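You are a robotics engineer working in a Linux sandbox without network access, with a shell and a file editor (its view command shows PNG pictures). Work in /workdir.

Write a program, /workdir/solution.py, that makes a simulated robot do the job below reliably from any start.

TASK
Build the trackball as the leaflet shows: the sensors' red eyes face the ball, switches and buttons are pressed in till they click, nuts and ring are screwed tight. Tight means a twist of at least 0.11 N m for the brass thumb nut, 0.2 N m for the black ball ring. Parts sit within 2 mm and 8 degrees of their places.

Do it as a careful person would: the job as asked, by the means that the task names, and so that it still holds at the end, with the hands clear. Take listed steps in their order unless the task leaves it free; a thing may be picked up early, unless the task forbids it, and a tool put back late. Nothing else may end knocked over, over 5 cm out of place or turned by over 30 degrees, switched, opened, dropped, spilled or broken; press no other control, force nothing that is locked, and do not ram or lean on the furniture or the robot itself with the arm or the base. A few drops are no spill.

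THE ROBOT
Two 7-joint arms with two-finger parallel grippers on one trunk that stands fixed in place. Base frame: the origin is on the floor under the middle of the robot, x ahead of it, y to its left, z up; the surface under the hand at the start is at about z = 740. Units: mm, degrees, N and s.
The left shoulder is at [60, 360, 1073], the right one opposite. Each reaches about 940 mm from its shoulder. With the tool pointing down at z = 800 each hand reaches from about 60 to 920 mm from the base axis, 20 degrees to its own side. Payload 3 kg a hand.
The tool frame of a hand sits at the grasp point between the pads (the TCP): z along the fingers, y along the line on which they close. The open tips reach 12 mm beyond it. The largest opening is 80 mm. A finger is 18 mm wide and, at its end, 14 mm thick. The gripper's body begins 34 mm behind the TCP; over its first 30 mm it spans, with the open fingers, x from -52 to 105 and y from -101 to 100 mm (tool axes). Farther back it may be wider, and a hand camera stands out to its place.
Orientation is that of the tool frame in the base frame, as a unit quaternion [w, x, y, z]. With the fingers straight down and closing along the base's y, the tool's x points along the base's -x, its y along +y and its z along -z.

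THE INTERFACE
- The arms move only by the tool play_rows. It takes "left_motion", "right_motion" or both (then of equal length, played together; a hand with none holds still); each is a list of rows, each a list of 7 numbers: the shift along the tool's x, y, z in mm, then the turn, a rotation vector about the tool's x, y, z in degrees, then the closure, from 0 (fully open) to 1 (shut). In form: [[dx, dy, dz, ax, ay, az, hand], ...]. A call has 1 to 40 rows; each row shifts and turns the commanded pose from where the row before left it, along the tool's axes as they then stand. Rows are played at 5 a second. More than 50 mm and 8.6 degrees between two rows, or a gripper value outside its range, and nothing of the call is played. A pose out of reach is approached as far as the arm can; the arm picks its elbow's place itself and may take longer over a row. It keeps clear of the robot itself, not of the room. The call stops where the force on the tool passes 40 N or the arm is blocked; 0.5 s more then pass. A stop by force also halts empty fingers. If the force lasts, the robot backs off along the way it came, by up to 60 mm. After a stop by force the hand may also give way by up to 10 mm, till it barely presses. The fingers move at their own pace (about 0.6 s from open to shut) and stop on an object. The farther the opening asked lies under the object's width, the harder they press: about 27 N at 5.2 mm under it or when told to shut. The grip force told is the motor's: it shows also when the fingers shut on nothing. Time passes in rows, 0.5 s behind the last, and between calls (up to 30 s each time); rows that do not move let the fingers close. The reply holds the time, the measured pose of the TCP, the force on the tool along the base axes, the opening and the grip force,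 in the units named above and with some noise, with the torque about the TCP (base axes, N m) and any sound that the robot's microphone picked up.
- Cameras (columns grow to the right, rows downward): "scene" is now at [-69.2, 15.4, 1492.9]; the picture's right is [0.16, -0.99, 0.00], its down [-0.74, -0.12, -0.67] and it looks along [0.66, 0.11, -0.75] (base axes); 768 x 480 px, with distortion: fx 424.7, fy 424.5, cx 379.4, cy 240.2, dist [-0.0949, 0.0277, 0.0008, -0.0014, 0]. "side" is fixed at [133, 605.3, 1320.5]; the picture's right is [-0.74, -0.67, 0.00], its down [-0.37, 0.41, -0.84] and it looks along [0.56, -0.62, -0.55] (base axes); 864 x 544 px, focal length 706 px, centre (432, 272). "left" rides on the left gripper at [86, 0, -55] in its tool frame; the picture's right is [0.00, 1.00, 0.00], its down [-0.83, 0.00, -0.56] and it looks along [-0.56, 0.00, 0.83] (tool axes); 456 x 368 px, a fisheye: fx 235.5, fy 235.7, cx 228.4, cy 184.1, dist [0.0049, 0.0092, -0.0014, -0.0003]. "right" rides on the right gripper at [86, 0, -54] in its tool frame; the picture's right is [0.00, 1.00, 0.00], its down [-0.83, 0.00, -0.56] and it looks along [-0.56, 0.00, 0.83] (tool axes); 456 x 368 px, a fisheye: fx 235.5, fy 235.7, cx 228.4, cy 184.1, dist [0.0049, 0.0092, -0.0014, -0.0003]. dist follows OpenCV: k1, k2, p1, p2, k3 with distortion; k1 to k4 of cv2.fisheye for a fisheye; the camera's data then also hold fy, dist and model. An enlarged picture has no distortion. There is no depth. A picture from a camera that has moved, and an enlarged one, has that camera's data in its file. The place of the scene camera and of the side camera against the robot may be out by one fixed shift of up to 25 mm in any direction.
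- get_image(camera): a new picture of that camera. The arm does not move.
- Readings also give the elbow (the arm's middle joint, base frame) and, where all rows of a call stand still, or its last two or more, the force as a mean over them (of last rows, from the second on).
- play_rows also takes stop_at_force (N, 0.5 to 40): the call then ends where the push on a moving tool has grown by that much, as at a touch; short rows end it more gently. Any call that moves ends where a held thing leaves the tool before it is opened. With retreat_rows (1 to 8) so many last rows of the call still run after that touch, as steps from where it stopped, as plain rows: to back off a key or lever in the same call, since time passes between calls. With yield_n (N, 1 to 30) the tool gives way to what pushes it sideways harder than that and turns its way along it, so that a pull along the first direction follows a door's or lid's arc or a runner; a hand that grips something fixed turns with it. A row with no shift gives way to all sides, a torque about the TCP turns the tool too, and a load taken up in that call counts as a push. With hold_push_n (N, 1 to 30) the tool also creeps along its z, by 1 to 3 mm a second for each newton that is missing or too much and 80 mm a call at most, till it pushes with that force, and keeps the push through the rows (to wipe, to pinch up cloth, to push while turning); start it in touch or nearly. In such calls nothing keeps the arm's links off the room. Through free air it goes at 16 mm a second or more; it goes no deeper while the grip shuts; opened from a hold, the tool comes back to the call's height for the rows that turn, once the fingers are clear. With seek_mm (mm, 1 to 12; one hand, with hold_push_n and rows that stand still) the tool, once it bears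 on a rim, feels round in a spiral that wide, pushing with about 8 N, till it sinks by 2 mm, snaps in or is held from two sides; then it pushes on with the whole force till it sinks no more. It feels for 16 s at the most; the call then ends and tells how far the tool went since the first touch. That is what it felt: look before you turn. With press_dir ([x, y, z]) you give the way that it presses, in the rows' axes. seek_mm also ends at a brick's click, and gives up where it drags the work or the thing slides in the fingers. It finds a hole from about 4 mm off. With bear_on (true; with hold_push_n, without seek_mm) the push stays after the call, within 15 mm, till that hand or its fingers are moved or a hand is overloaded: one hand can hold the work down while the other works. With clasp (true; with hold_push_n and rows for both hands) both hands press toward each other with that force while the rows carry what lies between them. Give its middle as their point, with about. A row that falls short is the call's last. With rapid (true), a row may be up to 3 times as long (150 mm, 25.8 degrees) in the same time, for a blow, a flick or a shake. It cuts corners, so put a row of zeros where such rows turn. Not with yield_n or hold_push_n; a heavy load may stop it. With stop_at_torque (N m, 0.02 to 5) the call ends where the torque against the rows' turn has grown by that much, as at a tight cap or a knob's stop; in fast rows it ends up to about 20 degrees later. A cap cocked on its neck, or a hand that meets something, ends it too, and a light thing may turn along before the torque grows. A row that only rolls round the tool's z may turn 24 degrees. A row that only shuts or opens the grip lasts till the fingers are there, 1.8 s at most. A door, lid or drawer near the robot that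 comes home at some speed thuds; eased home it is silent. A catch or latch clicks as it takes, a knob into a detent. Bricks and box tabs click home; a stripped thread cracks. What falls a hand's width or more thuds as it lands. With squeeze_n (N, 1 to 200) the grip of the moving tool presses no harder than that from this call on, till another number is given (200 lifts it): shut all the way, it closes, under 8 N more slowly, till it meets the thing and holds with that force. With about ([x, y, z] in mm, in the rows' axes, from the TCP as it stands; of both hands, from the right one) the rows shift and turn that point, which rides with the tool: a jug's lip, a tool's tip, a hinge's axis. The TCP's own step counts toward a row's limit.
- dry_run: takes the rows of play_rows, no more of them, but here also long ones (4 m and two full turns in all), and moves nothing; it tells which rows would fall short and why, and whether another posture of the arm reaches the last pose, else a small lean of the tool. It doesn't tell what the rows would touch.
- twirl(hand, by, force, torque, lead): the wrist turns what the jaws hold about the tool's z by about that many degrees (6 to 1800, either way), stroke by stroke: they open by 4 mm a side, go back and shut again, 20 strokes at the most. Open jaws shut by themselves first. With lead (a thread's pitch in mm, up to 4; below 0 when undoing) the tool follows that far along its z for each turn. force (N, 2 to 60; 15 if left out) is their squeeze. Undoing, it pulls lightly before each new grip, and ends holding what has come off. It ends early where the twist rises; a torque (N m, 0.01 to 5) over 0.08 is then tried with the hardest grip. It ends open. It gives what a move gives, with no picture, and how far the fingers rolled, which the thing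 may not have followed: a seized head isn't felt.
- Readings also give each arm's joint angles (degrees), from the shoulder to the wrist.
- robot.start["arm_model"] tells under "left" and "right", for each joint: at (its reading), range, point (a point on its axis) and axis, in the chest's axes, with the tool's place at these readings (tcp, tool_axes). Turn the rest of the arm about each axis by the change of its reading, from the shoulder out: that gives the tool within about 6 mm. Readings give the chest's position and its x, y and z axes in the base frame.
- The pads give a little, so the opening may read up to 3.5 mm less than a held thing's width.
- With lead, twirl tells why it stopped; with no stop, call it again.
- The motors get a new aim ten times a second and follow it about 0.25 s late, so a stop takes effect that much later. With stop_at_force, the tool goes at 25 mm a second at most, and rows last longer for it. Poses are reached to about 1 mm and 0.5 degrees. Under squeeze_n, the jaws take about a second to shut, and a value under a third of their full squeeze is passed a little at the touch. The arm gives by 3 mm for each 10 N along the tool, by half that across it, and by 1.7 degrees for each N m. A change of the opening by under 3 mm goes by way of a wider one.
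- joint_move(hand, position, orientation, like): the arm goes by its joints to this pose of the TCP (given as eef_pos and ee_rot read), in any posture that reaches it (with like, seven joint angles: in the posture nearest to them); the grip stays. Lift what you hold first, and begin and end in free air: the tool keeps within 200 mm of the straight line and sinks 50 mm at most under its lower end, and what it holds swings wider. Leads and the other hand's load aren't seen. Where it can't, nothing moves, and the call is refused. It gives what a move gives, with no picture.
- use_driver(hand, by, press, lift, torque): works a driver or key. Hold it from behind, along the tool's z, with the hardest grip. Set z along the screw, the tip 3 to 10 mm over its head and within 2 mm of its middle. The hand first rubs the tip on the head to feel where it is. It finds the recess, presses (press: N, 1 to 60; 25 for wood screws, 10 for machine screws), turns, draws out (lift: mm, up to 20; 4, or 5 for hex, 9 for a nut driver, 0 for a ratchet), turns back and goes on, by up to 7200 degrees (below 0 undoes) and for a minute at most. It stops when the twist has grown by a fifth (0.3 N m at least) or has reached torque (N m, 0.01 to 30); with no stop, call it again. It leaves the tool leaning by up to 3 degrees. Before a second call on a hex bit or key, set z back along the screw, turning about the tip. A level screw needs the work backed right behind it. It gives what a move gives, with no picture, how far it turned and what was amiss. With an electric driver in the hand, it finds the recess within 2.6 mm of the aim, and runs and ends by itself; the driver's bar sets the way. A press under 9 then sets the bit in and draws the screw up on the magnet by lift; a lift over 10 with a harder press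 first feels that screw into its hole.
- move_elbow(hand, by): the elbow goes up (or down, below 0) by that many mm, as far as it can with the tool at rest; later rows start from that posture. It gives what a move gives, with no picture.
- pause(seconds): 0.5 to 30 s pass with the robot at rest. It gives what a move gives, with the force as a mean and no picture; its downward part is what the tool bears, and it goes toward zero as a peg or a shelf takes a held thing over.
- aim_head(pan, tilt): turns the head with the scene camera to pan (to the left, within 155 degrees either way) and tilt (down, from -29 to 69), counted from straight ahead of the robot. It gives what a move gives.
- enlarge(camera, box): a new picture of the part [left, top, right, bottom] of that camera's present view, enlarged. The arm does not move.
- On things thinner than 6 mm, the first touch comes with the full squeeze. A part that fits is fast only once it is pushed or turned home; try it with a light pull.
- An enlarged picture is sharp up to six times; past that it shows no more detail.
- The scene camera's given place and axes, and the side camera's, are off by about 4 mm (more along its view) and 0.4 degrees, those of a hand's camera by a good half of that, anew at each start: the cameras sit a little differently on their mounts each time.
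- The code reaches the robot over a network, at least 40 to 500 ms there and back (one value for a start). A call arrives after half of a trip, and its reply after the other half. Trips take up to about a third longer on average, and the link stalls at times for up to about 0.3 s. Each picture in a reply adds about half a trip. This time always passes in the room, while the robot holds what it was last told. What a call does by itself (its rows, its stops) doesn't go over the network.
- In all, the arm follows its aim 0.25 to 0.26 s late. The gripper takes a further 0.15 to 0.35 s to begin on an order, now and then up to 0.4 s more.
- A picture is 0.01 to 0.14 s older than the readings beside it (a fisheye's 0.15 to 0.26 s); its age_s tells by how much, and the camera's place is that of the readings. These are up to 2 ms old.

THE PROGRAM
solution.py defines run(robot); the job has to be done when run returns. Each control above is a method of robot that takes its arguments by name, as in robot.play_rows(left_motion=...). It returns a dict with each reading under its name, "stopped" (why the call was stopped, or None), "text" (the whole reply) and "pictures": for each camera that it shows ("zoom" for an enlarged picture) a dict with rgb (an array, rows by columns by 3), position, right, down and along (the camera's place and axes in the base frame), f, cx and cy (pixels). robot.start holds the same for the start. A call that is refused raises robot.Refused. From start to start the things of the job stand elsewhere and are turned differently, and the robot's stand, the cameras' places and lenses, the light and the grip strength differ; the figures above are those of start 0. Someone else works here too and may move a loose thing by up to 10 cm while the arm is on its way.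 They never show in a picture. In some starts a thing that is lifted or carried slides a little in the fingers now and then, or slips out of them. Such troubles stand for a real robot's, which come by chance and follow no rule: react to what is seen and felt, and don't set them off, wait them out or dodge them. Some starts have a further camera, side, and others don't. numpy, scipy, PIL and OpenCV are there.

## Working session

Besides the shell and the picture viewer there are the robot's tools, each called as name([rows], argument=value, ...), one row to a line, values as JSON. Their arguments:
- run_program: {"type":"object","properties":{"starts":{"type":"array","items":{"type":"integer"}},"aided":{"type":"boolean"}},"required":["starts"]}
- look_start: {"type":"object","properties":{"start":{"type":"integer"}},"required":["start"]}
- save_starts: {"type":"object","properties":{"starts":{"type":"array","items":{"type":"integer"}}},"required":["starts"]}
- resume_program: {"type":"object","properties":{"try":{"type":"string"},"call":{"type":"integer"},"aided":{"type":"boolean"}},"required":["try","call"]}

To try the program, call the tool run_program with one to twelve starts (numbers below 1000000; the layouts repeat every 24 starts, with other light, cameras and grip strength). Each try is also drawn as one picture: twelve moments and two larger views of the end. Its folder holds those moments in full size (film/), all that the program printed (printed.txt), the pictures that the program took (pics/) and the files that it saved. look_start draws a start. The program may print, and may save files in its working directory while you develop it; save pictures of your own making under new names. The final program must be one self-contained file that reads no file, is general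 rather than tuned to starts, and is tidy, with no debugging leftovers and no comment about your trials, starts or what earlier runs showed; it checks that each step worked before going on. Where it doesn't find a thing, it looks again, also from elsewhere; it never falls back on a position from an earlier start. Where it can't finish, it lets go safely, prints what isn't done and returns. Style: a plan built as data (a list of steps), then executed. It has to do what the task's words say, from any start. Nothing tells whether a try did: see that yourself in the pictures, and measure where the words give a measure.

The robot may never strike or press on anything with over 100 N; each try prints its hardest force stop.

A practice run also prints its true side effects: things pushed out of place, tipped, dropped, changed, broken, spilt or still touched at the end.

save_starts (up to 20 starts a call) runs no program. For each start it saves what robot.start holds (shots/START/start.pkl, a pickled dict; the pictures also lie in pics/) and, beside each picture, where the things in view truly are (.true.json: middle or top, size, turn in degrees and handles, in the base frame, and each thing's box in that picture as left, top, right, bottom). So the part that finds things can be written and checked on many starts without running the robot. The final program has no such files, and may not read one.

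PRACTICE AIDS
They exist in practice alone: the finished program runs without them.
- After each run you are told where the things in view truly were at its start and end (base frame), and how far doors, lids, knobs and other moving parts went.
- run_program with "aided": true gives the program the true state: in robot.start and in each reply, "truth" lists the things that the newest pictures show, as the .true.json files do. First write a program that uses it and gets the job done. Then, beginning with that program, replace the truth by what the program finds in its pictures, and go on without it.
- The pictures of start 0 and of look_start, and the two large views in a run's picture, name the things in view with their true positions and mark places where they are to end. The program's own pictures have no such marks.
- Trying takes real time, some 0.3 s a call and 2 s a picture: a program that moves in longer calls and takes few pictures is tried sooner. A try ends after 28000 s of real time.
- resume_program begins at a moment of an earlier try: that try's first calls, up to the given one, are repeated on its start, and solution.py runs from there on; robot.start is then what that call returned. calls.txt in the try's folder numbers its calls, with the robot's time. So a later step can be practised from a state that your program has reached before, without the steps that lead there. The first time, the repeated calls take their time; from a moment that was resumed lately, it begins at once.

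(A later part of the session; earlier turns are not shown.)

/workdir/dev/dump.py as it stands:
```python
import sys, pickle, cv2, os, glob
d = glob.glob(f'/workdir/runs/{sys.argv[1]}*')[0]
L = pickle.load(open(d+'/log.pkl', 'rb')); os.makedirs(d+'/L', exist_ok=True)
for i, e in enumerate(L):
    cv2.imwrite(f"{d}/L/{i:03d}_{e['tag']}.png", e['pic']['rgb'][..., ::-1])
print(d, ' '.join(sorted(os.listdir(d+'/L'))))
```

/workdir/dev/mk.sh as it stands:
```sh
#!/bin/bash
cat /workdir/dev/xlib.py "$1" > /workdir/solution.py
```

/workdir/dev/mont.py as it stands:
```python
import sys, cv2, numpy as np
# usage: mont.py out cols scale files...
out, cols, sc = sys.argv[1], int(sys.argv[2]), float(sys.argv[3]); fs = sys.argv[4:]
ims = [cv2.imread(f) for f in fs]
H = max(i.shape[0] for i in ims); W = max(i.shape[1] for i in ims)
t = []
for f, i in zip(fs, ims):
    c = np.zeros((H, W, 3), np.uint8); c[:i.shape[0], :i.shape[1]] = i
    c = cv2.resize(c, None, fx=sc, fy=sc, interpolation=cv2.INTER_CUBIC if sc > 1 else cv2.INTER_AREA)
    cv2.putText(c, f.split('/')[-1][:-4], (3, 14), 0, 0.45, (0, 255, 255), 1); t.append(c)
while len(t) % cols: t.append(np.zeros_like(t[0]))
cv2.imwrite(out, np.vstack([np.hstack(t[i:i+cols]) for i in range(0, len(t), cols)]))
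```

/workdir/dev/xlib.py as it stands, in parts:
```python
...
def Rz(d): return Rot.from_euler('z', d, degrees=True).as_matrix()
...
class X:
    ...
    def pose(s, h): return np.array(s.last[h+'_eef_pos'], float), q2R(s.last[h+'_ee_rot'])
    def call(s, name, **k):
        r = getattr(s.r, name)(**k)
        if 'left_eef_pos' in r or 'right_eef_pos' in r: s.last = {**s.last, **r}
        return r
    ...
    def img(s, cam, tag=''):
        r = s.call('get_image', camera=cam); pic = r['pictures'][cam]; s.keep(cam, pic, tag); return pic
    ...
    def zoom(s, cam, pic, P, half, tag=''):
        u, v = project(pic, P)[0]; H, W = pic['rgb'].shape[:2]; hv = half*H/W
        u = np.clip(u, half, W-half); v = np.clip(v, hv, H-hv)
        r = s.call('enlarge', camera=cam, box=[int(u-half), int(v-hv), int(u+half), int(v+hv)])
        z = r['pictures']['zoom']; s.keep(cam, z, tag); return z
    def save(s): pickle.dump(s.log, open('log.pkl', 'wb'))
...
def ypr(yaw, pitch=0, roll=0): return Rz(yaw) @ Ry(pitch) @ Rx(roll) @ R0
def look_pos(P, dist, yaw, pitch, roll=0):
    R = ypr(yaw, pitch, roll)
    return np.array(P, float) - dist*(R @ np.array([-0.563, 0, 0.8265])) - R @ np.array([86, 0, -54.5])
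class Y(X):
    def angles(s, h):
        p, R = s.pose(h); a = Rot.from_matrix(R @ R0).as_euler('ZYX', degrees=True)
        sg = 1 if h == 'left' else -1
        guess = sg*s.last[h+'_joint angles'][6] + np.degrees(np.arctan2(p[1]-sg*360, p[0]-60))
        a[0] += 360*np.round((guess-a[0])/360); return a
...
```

View /workdir/pics/a.png

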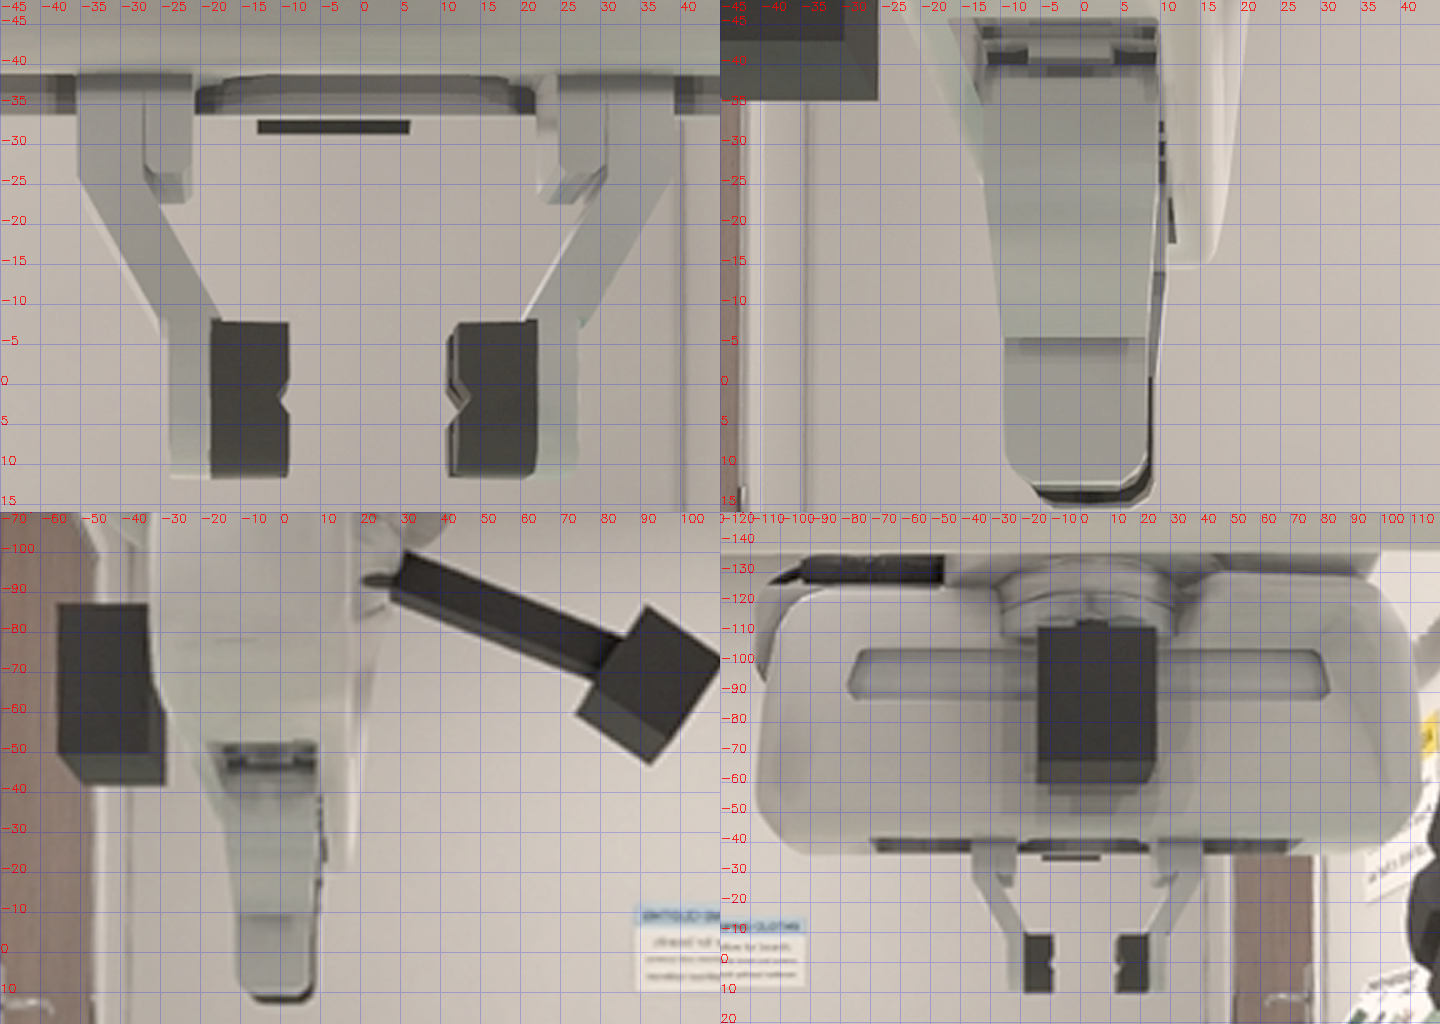

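```bash
cd /workdir
cat >> dev/xlib.py <<'E'
class Z(Y):
    def __init__(s, robot):
        super().__init__(robot); s.cmd = {}
        for h in ('left', 'right'):
            s.cmd[h] = (s.pose(h)[0], s.angles(h))
            s.grip[h] = 1.0 if s.last[h+'_grasp_force'] > 3 else float(np.clip(1-s.last[h+'_width']/80, 0, 1))
    def sync(s, h, gain=1):
        p, a = s.pose(h)[0], s.angles(h); p0, a0 = s.cmd[h]
        s.cmd[h] = (p0+gain*(p-p0), a0+gain*(a-a0))
    def mv(s, h, p, a, step=40, astep=8, width=None, still=0, **k):
        p0, a0 = s.cmd[h]; Rc = ypr(*a0); p = np.array(p, float); a = np.array(list(a)+[0]*(3-len(a)), float)
        n = max(1, int(np.ceil(max(np.linalg.norm(p-p0)/step, np.linalg.norm(a-a0)/astep))))
        if width is not None: s.grip[h] = 1-width/80
        rows = []
        for i in range(1, n+1):
            Rn = ypr(*(a0+(a-a0)*i/n))
            rows.append([*map(float, Rc.T@(p-p0)/n), *map(float, Rot.from_matrix(Rc.T@Rn).as_rotvec(degrees=True)), s.grip[h]]); Rc = Rn
        rows += [[0]*6+[s.grip[h]]]*still
        for i in range(0, len(rows), 40):
            r = s.call('play_rows', **{h+'_motion': rows[i:i+40]}, **k)
            if r['stopped']: break
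        s.cmd[h] = (p, a); p1 = s.pose(h)[0]; s.err = np.r_[p1-p, s.angles(h)-a]
        s.sync(h, 1 if r['stopped'] or abs(s.err).max() > 1.2 else 0.3)
        if r['stopped']: print('   STOP', r['stopped'])
        return r
    def show(s, h, tag, r=None):
        l = s.last; extra = ''
        if r is not None: extra = ' | '.join(x for x in r['text'].split('\n') if not x.startswith(('left', 'right', 'chest', 'head', 'time', 'truth')))
        print(f"{tag}: t{l['time']} p{l[h+'_eef_pos']} a{s.angles(h).round(1)} F{l[h+'_force']} T{l[h+'_torque']} w{l[h+'_width']} g{l[h+'_grasp_force']} {extra}")
    def fingers(s, h, width, n=1, **k):
        s.grip[h] = 1-width/80; return s.call('play_rows', **{h+'_motion': [[0]*6+[s.grip[h]]]*n}, **k)
    def rel(s, h, d, **k): return s.mv(h, s.cmd[h][0]+d, s.cmd[h][1], **k)
    def snap(s, h, P, half, tag):
        p, R = s.pose(h); A = R@np.array([[0, 1, 0], [-.8265, 0, -.563], [-.563, 0, .8265]]).T
        pic = dict(position=p+R@[85.5, 0, -54.3], right=A[:, 0], down=A[:, 1], along=A[:, 2], f=235.5, cx=228.4, cy=184.1, model='fisheye', dist=[0.0049, 0.0092, -0.0014, -0.0003], rgb=np.zeros((368, 456, 1)))
        return s.zoom(h, pic, P, half, tag)
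    def pick(s, h, P, yaw, deep, width, tag, hover=50):
        P = np.array(P, float)+[0, 0, deep]
        s.mv(h, P+[0, 0, hover], [yaw], width=width, still=1); s.snap(h, P-[0, 0, deep], 60, tag+'_pre')
        s.mv(h, P+[0, 0, 15], [yaw]); r = s.mv(h, P, [yaw], step=5, stop_at_force=8); s.show(h, tag+' down', r)
        r = s.fingers(h, 0); s.show(h, tag+' shut', r)
        s.rel(h, [0, 0, 15], step=8); s.rel(h, [0, 0, 50], still=1); s.snap(h, s.pose(h)[0]-[0, 0, deep], 60, tag+'_held')
    def insert(s, h, P, yaw, deep, tag, over=2, force=8, hover=16):
        P = np.array(P, float)+[0, 0, deep]
        s.mv(h, P+[0, 0, 60], [yaw]); s.mv(h, P+[0, 0, hover], [yaw], still=1); s.snap(h, P-[0, 0, deep-hover/2], 70, tag+'_over'); print('   hover err', s.err)
        r = s.mv(h, P-[0, 0, over], [yaw], step=2, stop_at_force=force); s.show(h, f'{tag} in (aim z {P[2]:.1f})', r)
    def leave(s, h, width, P, tag):
        r = s.fingers(h, width); s.show(h, tag+' open', r); s.rel(h, [0, 0, 15], step=8); s.rel(h, [0, 0, 45], still=1); s.snap(h, P, 70, tag+'_done')
B = np.array([633.3, 20.2, 759.4])
def polar(r, a): return np.array([26+r*np.cos(np.radians(a)), r*np.sin(np.radians(a)), 0])
E
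cat > dev/e5.py <<'E'
def run(robot):
    x = Z(robot); h = 'left'
    x.mv('right', [480, -380, 1050], [0])
    for i, (X_, ang, yaw) in enumerate([(664, 0, -90), (616, 120, -150), (568, 240, -30)]):
        x.pick(h, [X_, 138.3, 758.7], -90, 7, 24, f'roller{i}')
        T = B+polar(20.5, ang)+[0, 0, 10.5]
        x.insert(h, T, yaw, 7, f'roller{i}'); x.leave(h, 15, T, f'roller{i}')
    x.mv(h, [480, 380, 1050], [0]); h = 'right'
    # sensors: eye direction = truth yaw - 90; grip across the width for the first, across the thickness for the second
    x.pick(h, [644.4, -209.1, 757.3], 85, 9, 32, 'sensor0')      # eye at 85 = tool yaw
    T = B+polar(36.9, -60)+[0, 0, 10.3]
    x.insert(h, T, 120, 9, 'sensor0'); x.leave(h, 23, T, 'sensor0')
    x.pick(h, [745, -107, 757.3], 40, 15, 22, 'sensor1')         # eye at 130 = tool yaw + 90
    T = B+polar(36.9, 60)+[0, 0, 10.3]
    x.insert(h, T, 150, 15, 'sensor1'); x.leave(h, 13, T, 'sensor1')
    x.mv(h, [480, -380, 1050], [0]); h = 'left'
    x.pick(h, [732.4, 138.3, 762.8], 0, 18, 22, 'wheel')
    T = B+[-34, 0, 16]
    x.insert(h, T, 0, 18, 'wheel'); x.leave(h, 15, T, 'wheel')
    for i, (P, yaw, v) in enumerate([([495.5, 189, 748.5], 11, 30), ([704, 339, 748.5], -51, -30)]):
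        x.pick(h, P, yaw, 11, 24, f'switch{i}')
        T = B+[-34, v, 8.5]
        x.insert(h, T, -90, 11, f'switch{i}')
        for j in range(3):
            r = x.rel(h, [0, 0, -2], step=1, stop_at_force=8); x.show(h, 'press', r)
        x.rel(h, [0, 0, 2]); x.leave(h, 16, T, f'switch{i}')
    x.mv(h, look_pos(B, 190, -90, 20), [-90, 20], still=1, width=80); x.snap(h, B, 100, 'all')
    x.save()
E
dev/mk.sh dev/e5.py
```

```text
(no output)
```

run_program(starts=[0])

```text
start 0: the program ran to its end; ended at 189 s after 141 calls; force stops 0; side effects: none; picture: runs/007_start0/film.png
truly, at the start (base frame, mm): steel roller middle [568.0, 138.0, 759.0], turned -90.0 degrees; steel roller middle [616.0, 138.0, 759.0], turned -90.0 degrees; steel roller middle [664.0, 138.0, 759.0], turned -90.0 degrees; blue sensor middle [745.0, -107.0, 757.0], turned -140.0 degrees; blue sensor middle [644.0, -209.0, 757.0], turned 175.0 degrees; grey scroll wheel middle [732.0, 138.0, 763.0], turned -90.0 degrees; trackball cover middle [603.0, -110.0, 762.0], turned 89.0 degrees; yellow ball middle [792.0, 195.0, 769.0], turned -137.0 degrees; teal click switch middle [495.0, 189.0, 749.0], turned -169.0 degrees; teal click switch middle [704.0, 339.0, 749.0], turned 129.0 degrees; brass thumb nut middle [566.0, 180.0, 756.0], turned 80.0 degrees; brass thumb nut middle [593.0, -210.0, 756.0], turned -56.0 degrees; brass thumb nut middle [741.0, -11.0, 756.0], turned 1.0 degrees; black ball ring middle [760.0, -166.0, 752.0], turned -90.0 degrees; red button middle [397.0, 170.0, 749.0], turned -17.0 degrees; red button middle [498.0, 286.0, 749.0], turned -108.0 degrees
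truly, at the end (base frame, mm): steel roller middle [649.0, 3.0, 769.0], turned -30.0 degrees; steel roller middle [649.0, 38.0, 769.0], turned -150.0 degrees; steel roller middle [680.0, 20.0, 769.0], turned -90.0 degrees; blue sensor middle [678.0, 53.0, 769.0], turned -30.0 degrees; blue sensor middle [679.0, -11.0, 772.0], turned -150.0 degrees; grey scroll wheel middle [599.0, 21.0, 776.0], turned -91.0 degrees; trackball cover middle [603.0, -110.0, 762.0], turned 89.0 degrees; yellow ball middle [792.0, 195.0, 769.0], turned -137.0 degrees; teal click switch middle [599.0, 51.0, 768.0], turned 90.0 degrees; teal click switch middle [599.0, -9.0, 768.0], turned 90.0 degrees; brass thumb nut middle [566.0, 180.0, 756.0], turned 80.0 degrees; brass thumb nut middle [593.0, -210.0, 756.0], turned -56.0 degrees; brass thumb nut middle [741.0, -11.0, 756.0], turned 1.0 degrees; black ball ring middle [760.0, -166.0, 752.0], turned -90.0 degrees; red button middle [397.0, 170.0, 749.0], turned -17.0 degrees; red button middle [498.0, 286.0, 749.0], turned -108.0 degrees
.0 g26.8 
wheel open: t132.7 p[599.1, 20.1, 794.2] a[-0.3 -0.  -0.1] F[-0.1, 0.9, -1.3] T[-0.01, 0.0, 0.01] w15.1 g0.1 
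switch0 down: t140.5 p[496.5, 189.3, 758.8] a[10.8  0.   0. ] F[-0.5, 0.2, 0.2] T[0.01, 0.0, -0.03] w24.2 g0.0 
switch0 shut: t141.9 p[496.5, 189.4, 758.9] a[10.8  0.   0. ] F[-0.4, 0.3, 1.3] T[0.04, 0.02, -0.02] w9.2 g26.9 
   hover err [ 0.7   0.7  -0.2   0.    0.08  0.08]
   STOP stopped in row 9 (left hand): the force on the tool changed by as much as was asked; the commanded pose now lies on the row's line, as far along as the tool got
switch0 in (aim z 778.9): t152.5 p[599.2, 49.2, 778.3] a[-90.2   0.2  -0. ] F[0.0, -1.0, -3.7] T[-0.04, 0.02, -0.05] w9.2 g27.1 heard: snap | stopped in row 9 (left hand): the force on the tool changed by as much as was asked; the commanded pose now lies on the row's line, as far along as the tool got
press: t153.6 p[599.2, 50.0, 777.8] a[-90.2   0.2  -0. ] F[-3.2, 0.8, -1.3] T[-0.04, 0.01, -0.07] w9.2 g26.4 
press: t154.8 p[599.2, 50.0, 777.8] a[-90.2   0.1   0.1] F[-1.4, -0.1, 2.2] T[0.02, 0.04, -0.09] w9.2 g27.4 
press: t155.9 p[599.2, 50.0, 777.8] a[-90.2   0.1   0.1] F[-3.4, 1.7, 9.8] T[0.05, 0.07, -0.11] w9.2 g26.7 
switch0 open: t158.6 p[599.2, 50.0, 777.7] a[-90.2   0.1   0.1] F[-0.3, 0.1, -0.2] T[-0.02, 0.05, 0.02] w16.1 g0.1 
switch1 down: t166.8 p[703.5, 338.8, 759.6] a[-50.9   0.3  -0.1] F[-0.2, -0.1, -1.1] T[0.02, -0.01, 0.02] w24.2 g0.0 
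switch1 shut: t168.2 p[703.4, 338.7, 759.5] a[-50.9  -0.1  -0.3] F[0.1, -0.4, 0.2] T[-0.02, -0.03, -0.03] w9.2 g27.4 
   hover err [-0.2  -0.6  -0.3   0.08 -0.    0.16]
   STOP stopped in row 9 (left hand): the force on the tool changed by as much as was asked; the commanded pose now lies on the row's line, as far along as the tool got
switch1 in (aim z 778.9): t178.2 p[599.8, -10.0, 782.5] a[-89.9  -0.    0.2] F[0.5, 0.4, 0.4] T[-0.02, 0.01, 0.02] w9.2 g26.1 stopped in row 9 (left hand): the force on the tool changed by as much as was asked; the commanded pose now lies on the row's line, as far along as the tool got
press: t179.3 p[599.2, -9.6, 781.8] a[-89.8  -0.    0.2] F[0.6, 2.3, 2.9] T[0.03, 0.02, 0.01] w9.2 g27.1 
press: t180.5 p[599.2, -9.3, 781.1] a[-89.8   0.1   0.2] F[-1.8, 4.1, 4.0] T[0.01, 0.04, 0.0] w9.2 g27.1 
press: t181.6 p[598.9, -8.7, 778.3] a[-89.8   0.2   0. ] F[-2.7, 4.9, 5.6] T[0.03, 0.05, 0.03] w9.2 g26.6 heard: snap
switch1 open: t183.9 p[599.3, -9.7, 778.5] a[-89.8  -0.    0.2] F[-0.1, 0.2, 0.1] T[-0.02, 0.02, -0.02] w16.1 g0.0
```

```bash
cd /workdir; p=runs/007_start0; grep -v STOP $p/printed.txt | cut -c1-170 | head -32; python3 dev/dump.py 007 > /dev/null; python3 dev/mont.py pics/a.png 4 0.85 $p/L/*roller0* $p/L/*roller2_over* $p/L/*sensor0_held* $p/L/*sensor0_over* $p/L/*sensor0_done* $p/L/*sensor1_over* $p/L/*wheel_over* $p/L/*switch0_over* $p/L/*all*
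```

```text
roller0 down: t8.4 p[663.3, 138.7, 765.5] a[-89.7   0.    0. ] F[0.1, 0.2, 0.1] T[0.0, 0.01, -0.01] w24.1 g0.1 
roller0 shut: t9.8 p[663.2, 138.8, 765.4] a[-89.7   0.    0. ] F[-0.2, 0.6, -0.2] T[0.01, -0.01, 0.0] w9.0 g26.7 
   hover err [ 0.1  -0.4   0.5   0.16  0.    0.  ]
roller0 in (aim z 776.9): t18.3 p[679.7, 20.2, 775.2] a[-89.8   0.    0. ] F[0.3, 0.3, -0.3] T[0.01, 0.0, 0.01] w9.0 g26.9 
roller0 open: t19.7 p[679.6, 20.3, 775.2] a[-89.8   0.    0. ] F[0.3, -0.3, 0.2] T[0.02, 0.0, 0.01] w15.0 g0.1 
roller1 down: t27.1 p[616.5, 137.9, 765.3] a[-90.3   0.    0.2] F[-0.1, 0.1, -0.6] T[0.03, -0.02, -0.01] w24.2 g0.0 
roller1 shut: t28.4 p[616.4, 138.0, 765.1] a[-89.8  -0.    0.2] F[-0.2, -0.1, -0.8] T[0.02, 0.01, 0.01] w9.1 g26.5 
   hover err [-0.75 -0.55  0.4  -0.09  0.11  0.03]
roller1 in (aim z 776.9): t38.0 p[649.1, 37.8, 775.3] a[-150.1    0.     0. ] F[0.0, 0.9, 0.5] T[-0.02, 0.01, -0.01] w9.1 g27.1 
roller1 open: t39.4 p[648.9, 37.7, 774.2] a[-150.1    0.     0. ] F[-0.4, 0.2, -0.1] T[0.0, 0.02, 0.02] w14.8 g0.1 
roller2 down: t47.5 p[567.9, 138.7, 765.3] a[-90.2  -0.2  -0.1] F[-0.5, 0.8, 1.2] T[-0.01, 0.02, 0.02] w23.8 g0.0 
roller2 shut: t48.9 p[567.9, 138.4, 765.4] a[-90.2  -0.3   0. ] F[0.1, 0.9, -0.2] T[0.01, -0.04, -0.02] w9.0 g26.9 
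   hover err [-0.25 -0.15 -0.5  -0.02 -0.11  0.03]
roller2 in (aim z 776.9): t58.6 p[648.9, 2.4, 775.5] a[-30.   -0.1   0. ] F[0.8, -0.7, 0.9] T[0.03, -0.03, 0.03] w9.0 g26.9 stopped in row 9 (left hand): the force on the
roller2 open: t59.9 p[648.9, 2.4, 775.5] a[-30.   -0.1   0. ] F[0.2, -0.3, -0.8] T[-0.01, -0.02, 0.0] w15.1 g0.0 
sensor0 down: t71.9 p[644.2, -209.4, 766.1] a[85.2  0.2 -0. ] F[0.9, 0.0, -0.3] T[0.01, 0.0, 0.0] w32.4 g0.1 
sensor0 shut: t73.2 p[644.4, -209.7, 766.1] a[84.8 -0.1  0.1] F[-0.4, -0.1, 0.6] T[0.0, 0.02, -0.01] w17.6 g26.9 
   hover err [ 0.55 -1.24  0.2  -0.1   0.37  0.18]
sensor0 in (aim z 778.7): t82.5 p[678.5, -11.9, 783.9] a[119.9  -0.2   0.1] F[0.2, -1.0, 0.1] T[-0.01, 0.01, 0.01] w17.6 g27.3 stopped in row 10 (right hand): the force o
sensor0 open: t84.1 p[678.8, -11.7, 784.2] a[119.9  -0.2  -0. ] F[0.9, 1.1, 0.7] T[0.0, -0.02, 0.0] w23.9 g0.5 
sensor1 down: t92.8 p[745.2, -106.5, 772.2] a[40.1  0.  -0.1] F[0.6, 0.3, -0.6] T[-0.02, 0.01, 0.04] w22.4 g0.0 
sensor1 shut: t94.2 p[745.1, -106.7, 772.2] a[40.2 -0.   0.1] F[0.1, -1.1, 0.6] T[0.02, 0.01, 0.0] w7.2 g26.6 
   hover err [ 0.55  0.04  0.5   0.2  -0.06 -0.22]
sensor1 in (aim z 784.7): t105.2 p[677.8, 52.3, 787.9] a[150.1  -0.1   0. ] F[-0.5, -0.3, -0.2] T[-0.03, 0.0, -0.01] w7.2 g27.3 stopped in row 10 (right hand): the force 
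sensor1 open: t106.7 p[677.8, 52.3, 787.9] a[150.1  -0.1   0. ] F[-0.1, -0.2, 0.4] T[0.06, 0.0, 0.01] w13.3 g0.0 
wheel down: t120.6 p[732.5, 138.8, 781.0] a[0.1 0.  0. ] F[0.0, 0.1, 0.3] T[-0.03, 0.03, 0.0] w22.0 g0.1 
wheel shut: t122.0 p[732.5, 138.9, 781.1] a[0.1 0.  0. ] F[0.6, 0.1, 0.0] T[-0.02, -0.01, 0.01] w8.0 g26.5 
   hover err [ 0.7  -0.8   0.2  -0.34 -0.   -0.11]
wheel in (aim z 793.4): t131.0 p[599.1, 20.1, 794.2] a[-0.3  0.   0. ] F[-2.7, 0.8, 5.6] T[0.08, 0.05, 0.05] w8.0 g26.8 
wheel open: t132.7 p[599.1, 20.1, 794.2] a[-0.3 -0.  -0.1] F[-0.1, 0.9, -1.3] T[-0.01, 0.0, 0.01] w15.1 g0.1 
switch0 down: t140.5 p[496.5, 189.3, 758.8] a[10.8  0.   0. ] F[-0.5, 0.2, 0.2] T[0.01, 0.0, -0.03] w24.2 g0.0 
switch0 shut: t141.9 p[496.5, 189.4, 758.9] a[10.8  0.   0. ] F[-0.4, 0.3, 1.3] T[0.04, 0.02, -0.02] w9.2 g26.9 
```

View /workdir/pics/a.png

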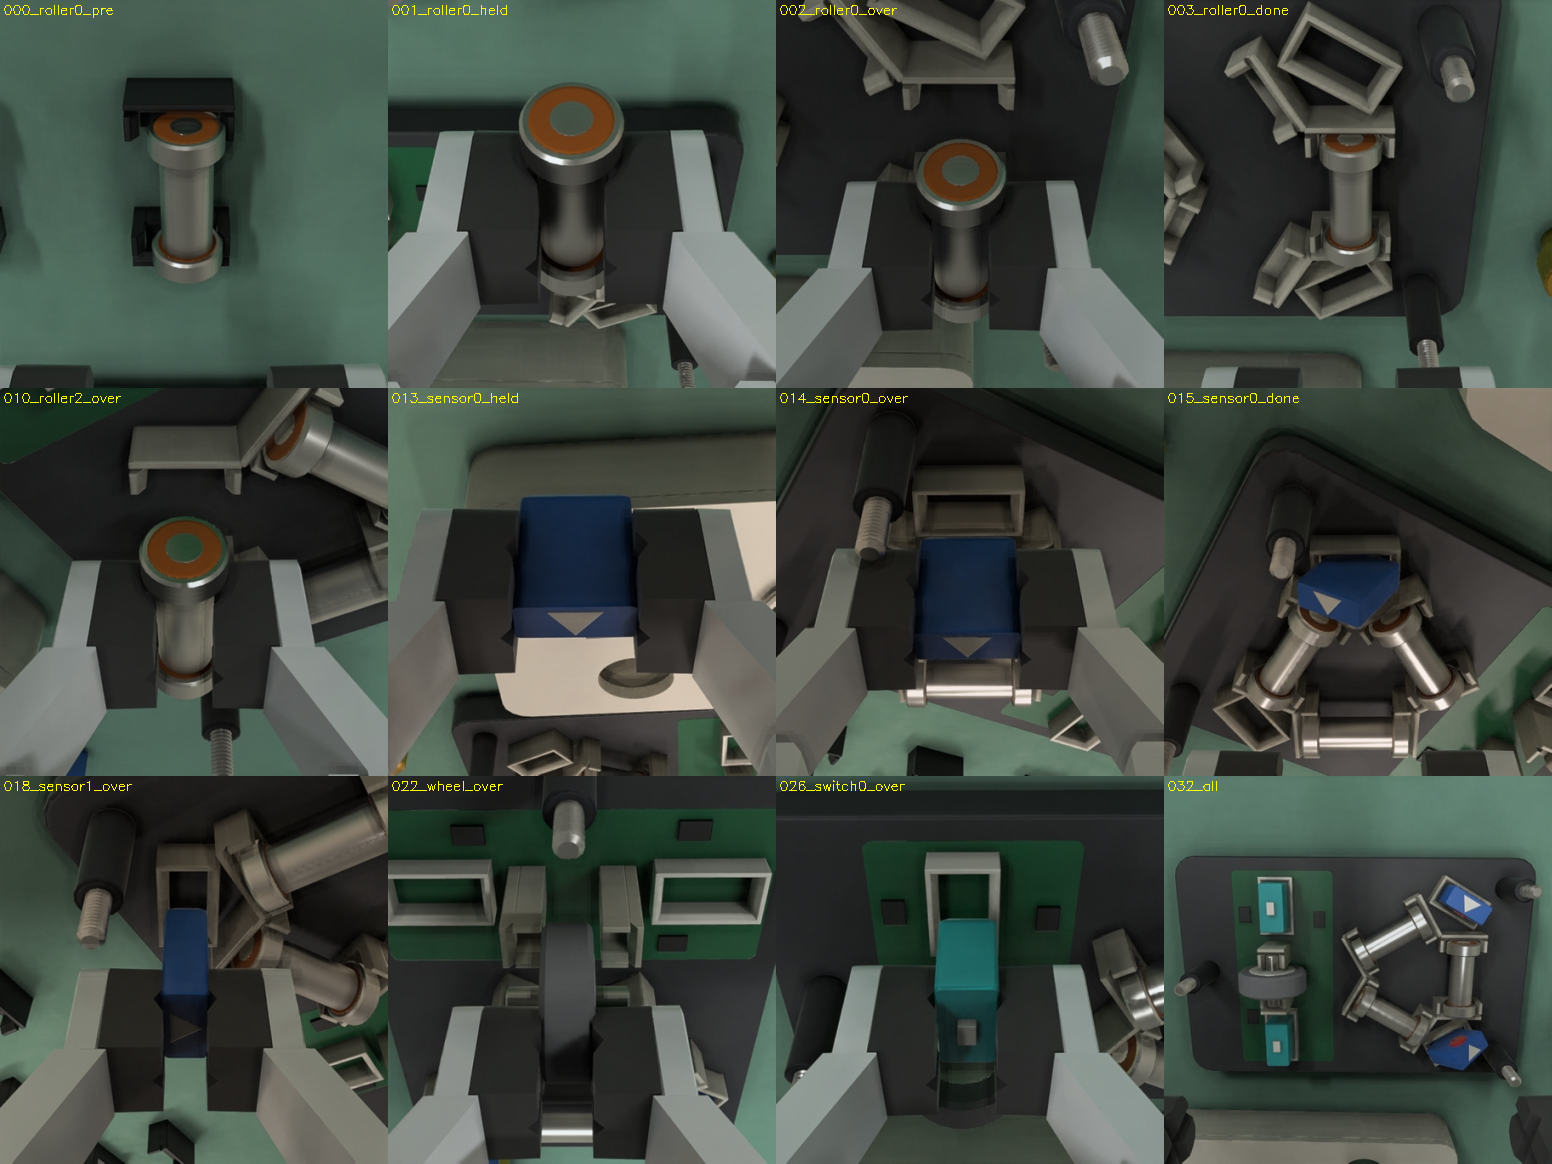

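```bash
cd /workdir
grep -n enlarge runs/007_start0/calls.txt | sed -n '12p'; cat > dev/e6.py <<'E'
def run(robot):
    x = Z(robot)
    x.mv('left', [480, 380, 1050], [0]); h = 'right'
    x.pick(h, [644.4, -209.1, 757.3], 85, 15, 32, 'sensor0')
    T = B+polar(36.9, -60)+[0, 0, 10.3]
    x.insert(h, T, 120, 15, 'sensor0'); x.leave(h, 23, T, 'sensor0')
    x.pick(h, [745, -107, 757.3], 40, 16, 22, 'sensor1')
    T = B+polar(36.9, 60)+[0, 0, 10.3]
    x.insert(h, T, 150, 16, 'sensor1'); x.leave(h, 13, T, 'sensor1')
    x.mv(h, [480, -380, 1050], [0]); h = 'left'
    x.pick(h, [732.4, 138.3, 762.8], 0, 18, 22, 'wheel')
    T = B+[-34, 0, 16]
    x.insert(h, T, 0, 18, 'wheel'); x.leave(h, 15, T, 'wheel')
    for i, (P, yaw, v) in enumerate([([495.5, 189, 748.5], 11, 30), ([704, 339, 748.5], -51, -30)]):
        x.pick(h, P, yaw, 11, 24, f'switch{i}')
        T = B+[-34, v, 8.5]
        x.insert(h, T, -90, 11, f'switch{i}', force=15, over=4)
        x.leave(h, 16, T, f'switch{i}')
    x.mv(h, [480, 380, 1050], [0], width=80); h = 'right'
    C = np.array([603.7, -109.9, 747.0]); A = 178.93
    G = np.array([26, -35.6, 18.5+12])
    x.pick(h, C+Rz(A)@G, A, 0, 44, 'cover')
    x.img(h, 'coverheld')
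    x.insert(h, B+G, 0, 0, 'cover', hover=20); x.img(h, 'coverin'); x.leave(h, 40, B, 'cover')
    x.mv(h, look_pos(B, 190, 90, 20), [90, 20], still=1, width=80); x.snap(h, B, 100, 'all')
    x.save()
E
dev/mk.sh dev/e6.py
```

```text
49:49 62.6 s enlarge
```

resume_program(try="runs/007_start0", call=49)

```text
start 0: the program ran to its end; ended at 214 s after 103 calls; force stops 0; side effects: none; picture: runs/008_start0/film.png
truly, at the start (base frame, mm): steel roller middle [568.0, 138.0, 759.0], turned -90.0 degrees; steel roller middle [616.0, 138.0, 759.0], turned -90.0 degrees; steel roller middle [664.0, 138.0, 759.0], turned -90.0 degrees; blue sensor middle [745.0, -107.0, 757.0], turned -140.0 degrees; blue sensor middle [644.0, -209.0, 757.0], turned 175.0 degrees; grey scroll wheel middle [732.0, 138.0, 763.0], turned -90.0 degrees; trackball cover middle [603.0, -110.0, 762.0], turned 89.0 degrees; yellow ball middle [792.0, 195.0, 769.0], turned -137.0 degrees; teal click switch middle [495.0, 189.0, 749.0], turned -169.0 degrees; teal click switch middle [704.0, 339.0, 749.0], turned 129.0 degrees; brass thumb nut middle [566.0, 180.0, 756.0], turned 80.0 degrees; brass thumb nut middle [593.0, -210.0, 756.0], turned -56.0 degrees; brass thumb nut middle [741.0, -11.0, 756.0], turned 1.0 degrees; black ball ring middle [760.0, -166.0, 752.0], turned -90.0 degrees; red button middle [397.0, 170.0, 749.0], turned -17.0 degrees; red button middle [498.0, 286.0, 749.0], turned -108.0 degrees
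truly, at the end (base frame, mm): steel roller middle [649.0, 2.0, 769.0], turned -30.0 degrees; steel roller middle [649.0, 38.0, 769.0], turned -150.0 degrees; steel roller middle [679.0, 20.0, 769.0], turned -90.0 degrees; blue sensor middle [678.0, 52.0, 769.0], turned -30.0 degrees; blue sensor middle [677.0, -12.0, 769.0], turned -150.0 degrees; grey scroll wheel middle [599.0, 21.0, 776.0], turned -90.0 degrees; trackball cover middle [633.0, 20.0, 774.0], turned -90.0 degrees; yellow ball middle [792.0, 195.0, 769.0], turned -137.0 degrees; teal click switch middle [599.0, 50.0, 768.0], turned 90.0 degrees; teal click switch middle [599.0, -10.0, 769.0], turned 89.0 degrees; brass thumb nut middle [566.0, 180.0, 756.0], turned 80.0 degrees; brass thumb nut middle [593.0, -210.0, 756.0], turned -56.0 degrees; brass thumb nut middle [741.0, -11.0, 756.0], turned 1.0 degrees; black ball ring middle [760.0, -166.0, 752.0], turned -90.0 degrees; red button middle [397.0, 170.0, 749.0], turned -17.0 degrees; red button middle [498.0, 286.0, 749.0], turned -108.0 degrees
er err [ 0.9  -1.4   0.7  -0.23  0.    0.  ]
   STOP stopped in row 10 (left hand): the force on the tool changed by as much as was asked; the commanded pose now lies on the row's line, as far along as the tool got
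wheel in (aim z 793.4): t131.6 p[599.1, 20.1, 793.6] a[0.2 0.  0. ] F[0.1, 0.1, 0.3] T[0.02, 0.0, 0.0] w8.1 g27.2 stopped in row 10 (left hand): the force on the tool changed by as much as was asked; the commanded pose now lies on the row's line, as far along as the tool got
wheel open: t133.0 p[599.1, 20.1, 793.6] a[0.2 0.  0. ] F[-0.1, 0.0, 0.2] T[-0.01, -0.01, 0.02] w15.3 g0.1 
switch0 down: t140.8 p[495.9, 188.6, 759.4] a[10.8  0.3  0.4] F[-0.5, -0.1, 0.6] T[0.02, 0.0, 0.02] w24.3 g0.0 
switch0 shut: t142.1 p[495.8, 188.6, 759.4] a[10.8 -0.3  0.3] F[-0.4, 0.3, 1.1] T[0.03, -0.01, 0.01] w9.2 g26.6 
   hover err [ 0.    0.8  -0.8  -0.16  0.16 -0.  ]
switch0 in (aim z 778.9): t152.6 p[599.0, 49.9, 778.3] a[-90.2   0.    0.2] F[-2.3, 0.3, 9.4] T[-0.08, 0.02, 0.01] w9.2 g26.9 heard: snap
switch0 open: t154.8 p[598.9, 49.9, 778.3] a[-90.2  -0.1   0.2] F[0.0, 0.1, 0.7] T[0.02, 0.01, -0.03] w16.2 g0.1 
switch1 down: t163.1 p[703.4, 339.6, 758.9] a[-50.9  -0.3  -0. ] F[0.4, 1.3, -0.1] T[-0.01, 0.02, 0.01] w24.1 g0.0 
switch1 shut: t164.4 p[703.4, 339.7, 758.8] a[-50.9   0.2  -0.5] F[-0.4, 0.1, -0.6] T[-0.02, 0.03, -0.03] w8.9 g27.1 
   hover err [ 1.    0.1  -0.9   0.16 -0.24 -0.08]
   STOP stopped in row 10 (left hand): the force on the tool changed by as much as was asked; the commanded pose now lies on the row's line, as far along as the tool got
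switch1 in (aim z 778.9): t174.8 p[600.3, -10.0, 782.4] a[-89.8   0.1   0.1] F[-0.5, 2.2, 1.8] T[0.01, 0.02, -0.02] w8.9 g26.4 stopped in row 10 (left hand): the force on the tool changed by as much as was asked; the commanded pose now lies on the row's line, as far along as the tool got
switch1 open: t176.1 p[600.0, -10.0, 781.3] a[-89.8   0.1   0.1] F[-0.9, 0.0, 0.9] T[-0.03, 0.02, -0.02] w16.2 g0.1 
cover down: t190.6 p[578.8, -73.7, 776.9] a[179.2  -0.1   0. ] F[-0.2, 0.4, 0.7] T[0.0, -0.02, 0.0] w44.2 g0.0 
cover shut: t192.3 p[578.4, -74.2, 776.9] a[179.2   0.3  -0.1] F[0.7, 0.6, -0.4] T[-0.03, 0.07, 0.0] w29.7 g26.7 
   hover err [-0.8  -0.9  -0.5  -0.34  0.    0.23]
cover in (aim z 789.9): t205.4 p[659.0, -16.0, 789.1] a[-0.5 -0.  -0.2] F[0.8, 0.0, 0.6] T[-0.04, -0.12, -0.01] w29.5 g27.0 
cover open: t207.5 p[658.9, -16.1, 789.0] a[-0.5 -0.1 -0.2] F[0.1, 0.5, 0.0] T[-0.01, 0.05, 0.03] w39.4 g0.1
```

```bash
cd /workdir; p=$(ls -d runs/008*); echo $p; python3 dev/dump.py 008 > /dev/null; python3 dev/mont.py pics/a.png 4 0.85  $p/L/*sensor*_done* $p/L/*cover* $p/L/*all*
```

```text
runs/008_start0
```

View /workdir/pics/a.png

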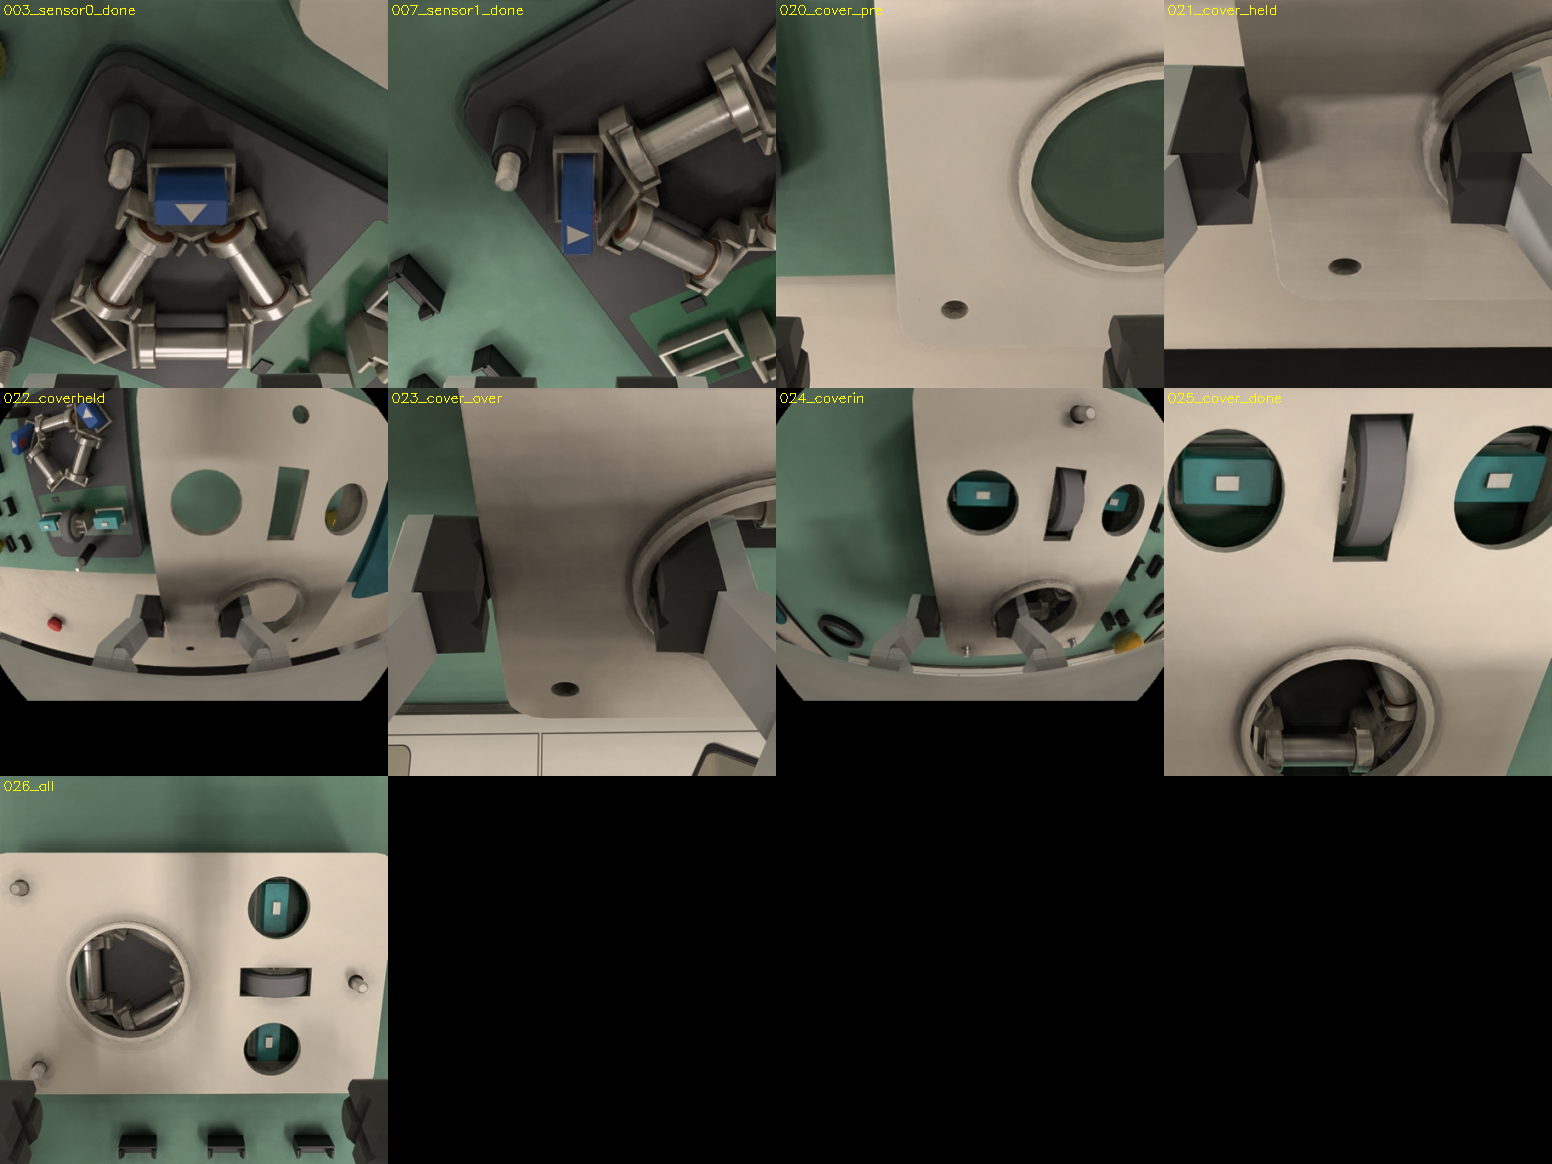

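```bash
cd /workdir
tail -2 runs/008_start0/calls.txt; cat > dev/e7.py <<'E'
def run(robot):
    x = Z(robot); h = 'right'
    top = 25.5
    for i, (P, uv) in enumerate([([593, -210, 756], (-67, 0)), ([741, -11, 756], (66, -38))]):
        x.pick(h, P, 0, 11.5, 32, f'nut{i}')
        T = B+[*uv, top+9]
        x.insert(h, T, 0, 11.5, f'nut{i}', force=5, over=0)
        if i == 0:
            for j in range(5):
                r = x.call('twirl', hand=h, by=360, force=15, torque=0.14, lead=1.0); x.show(h, 'twirl', r); x.sync(h)
                x.snap(h, T, 50, 'tw')
                if 'twist' in r['text'] and j > 1 and r['stopped']: break
        else:
            r = x.call('twirl', hand=h, by=1800, force=15, torque=0.14, lead=1.0); x.show(h, 'twirl', r); x.sync(h)
        x.grip[h] = 1-x.last[h+'_width']/80
        x.leave(h, 30, T, f'nut{i}')
    x.save()
E
dev/mk.sh dev/e7.py
```

```text
151 213.7 s play_rows
152 213.9 s enlarge
```

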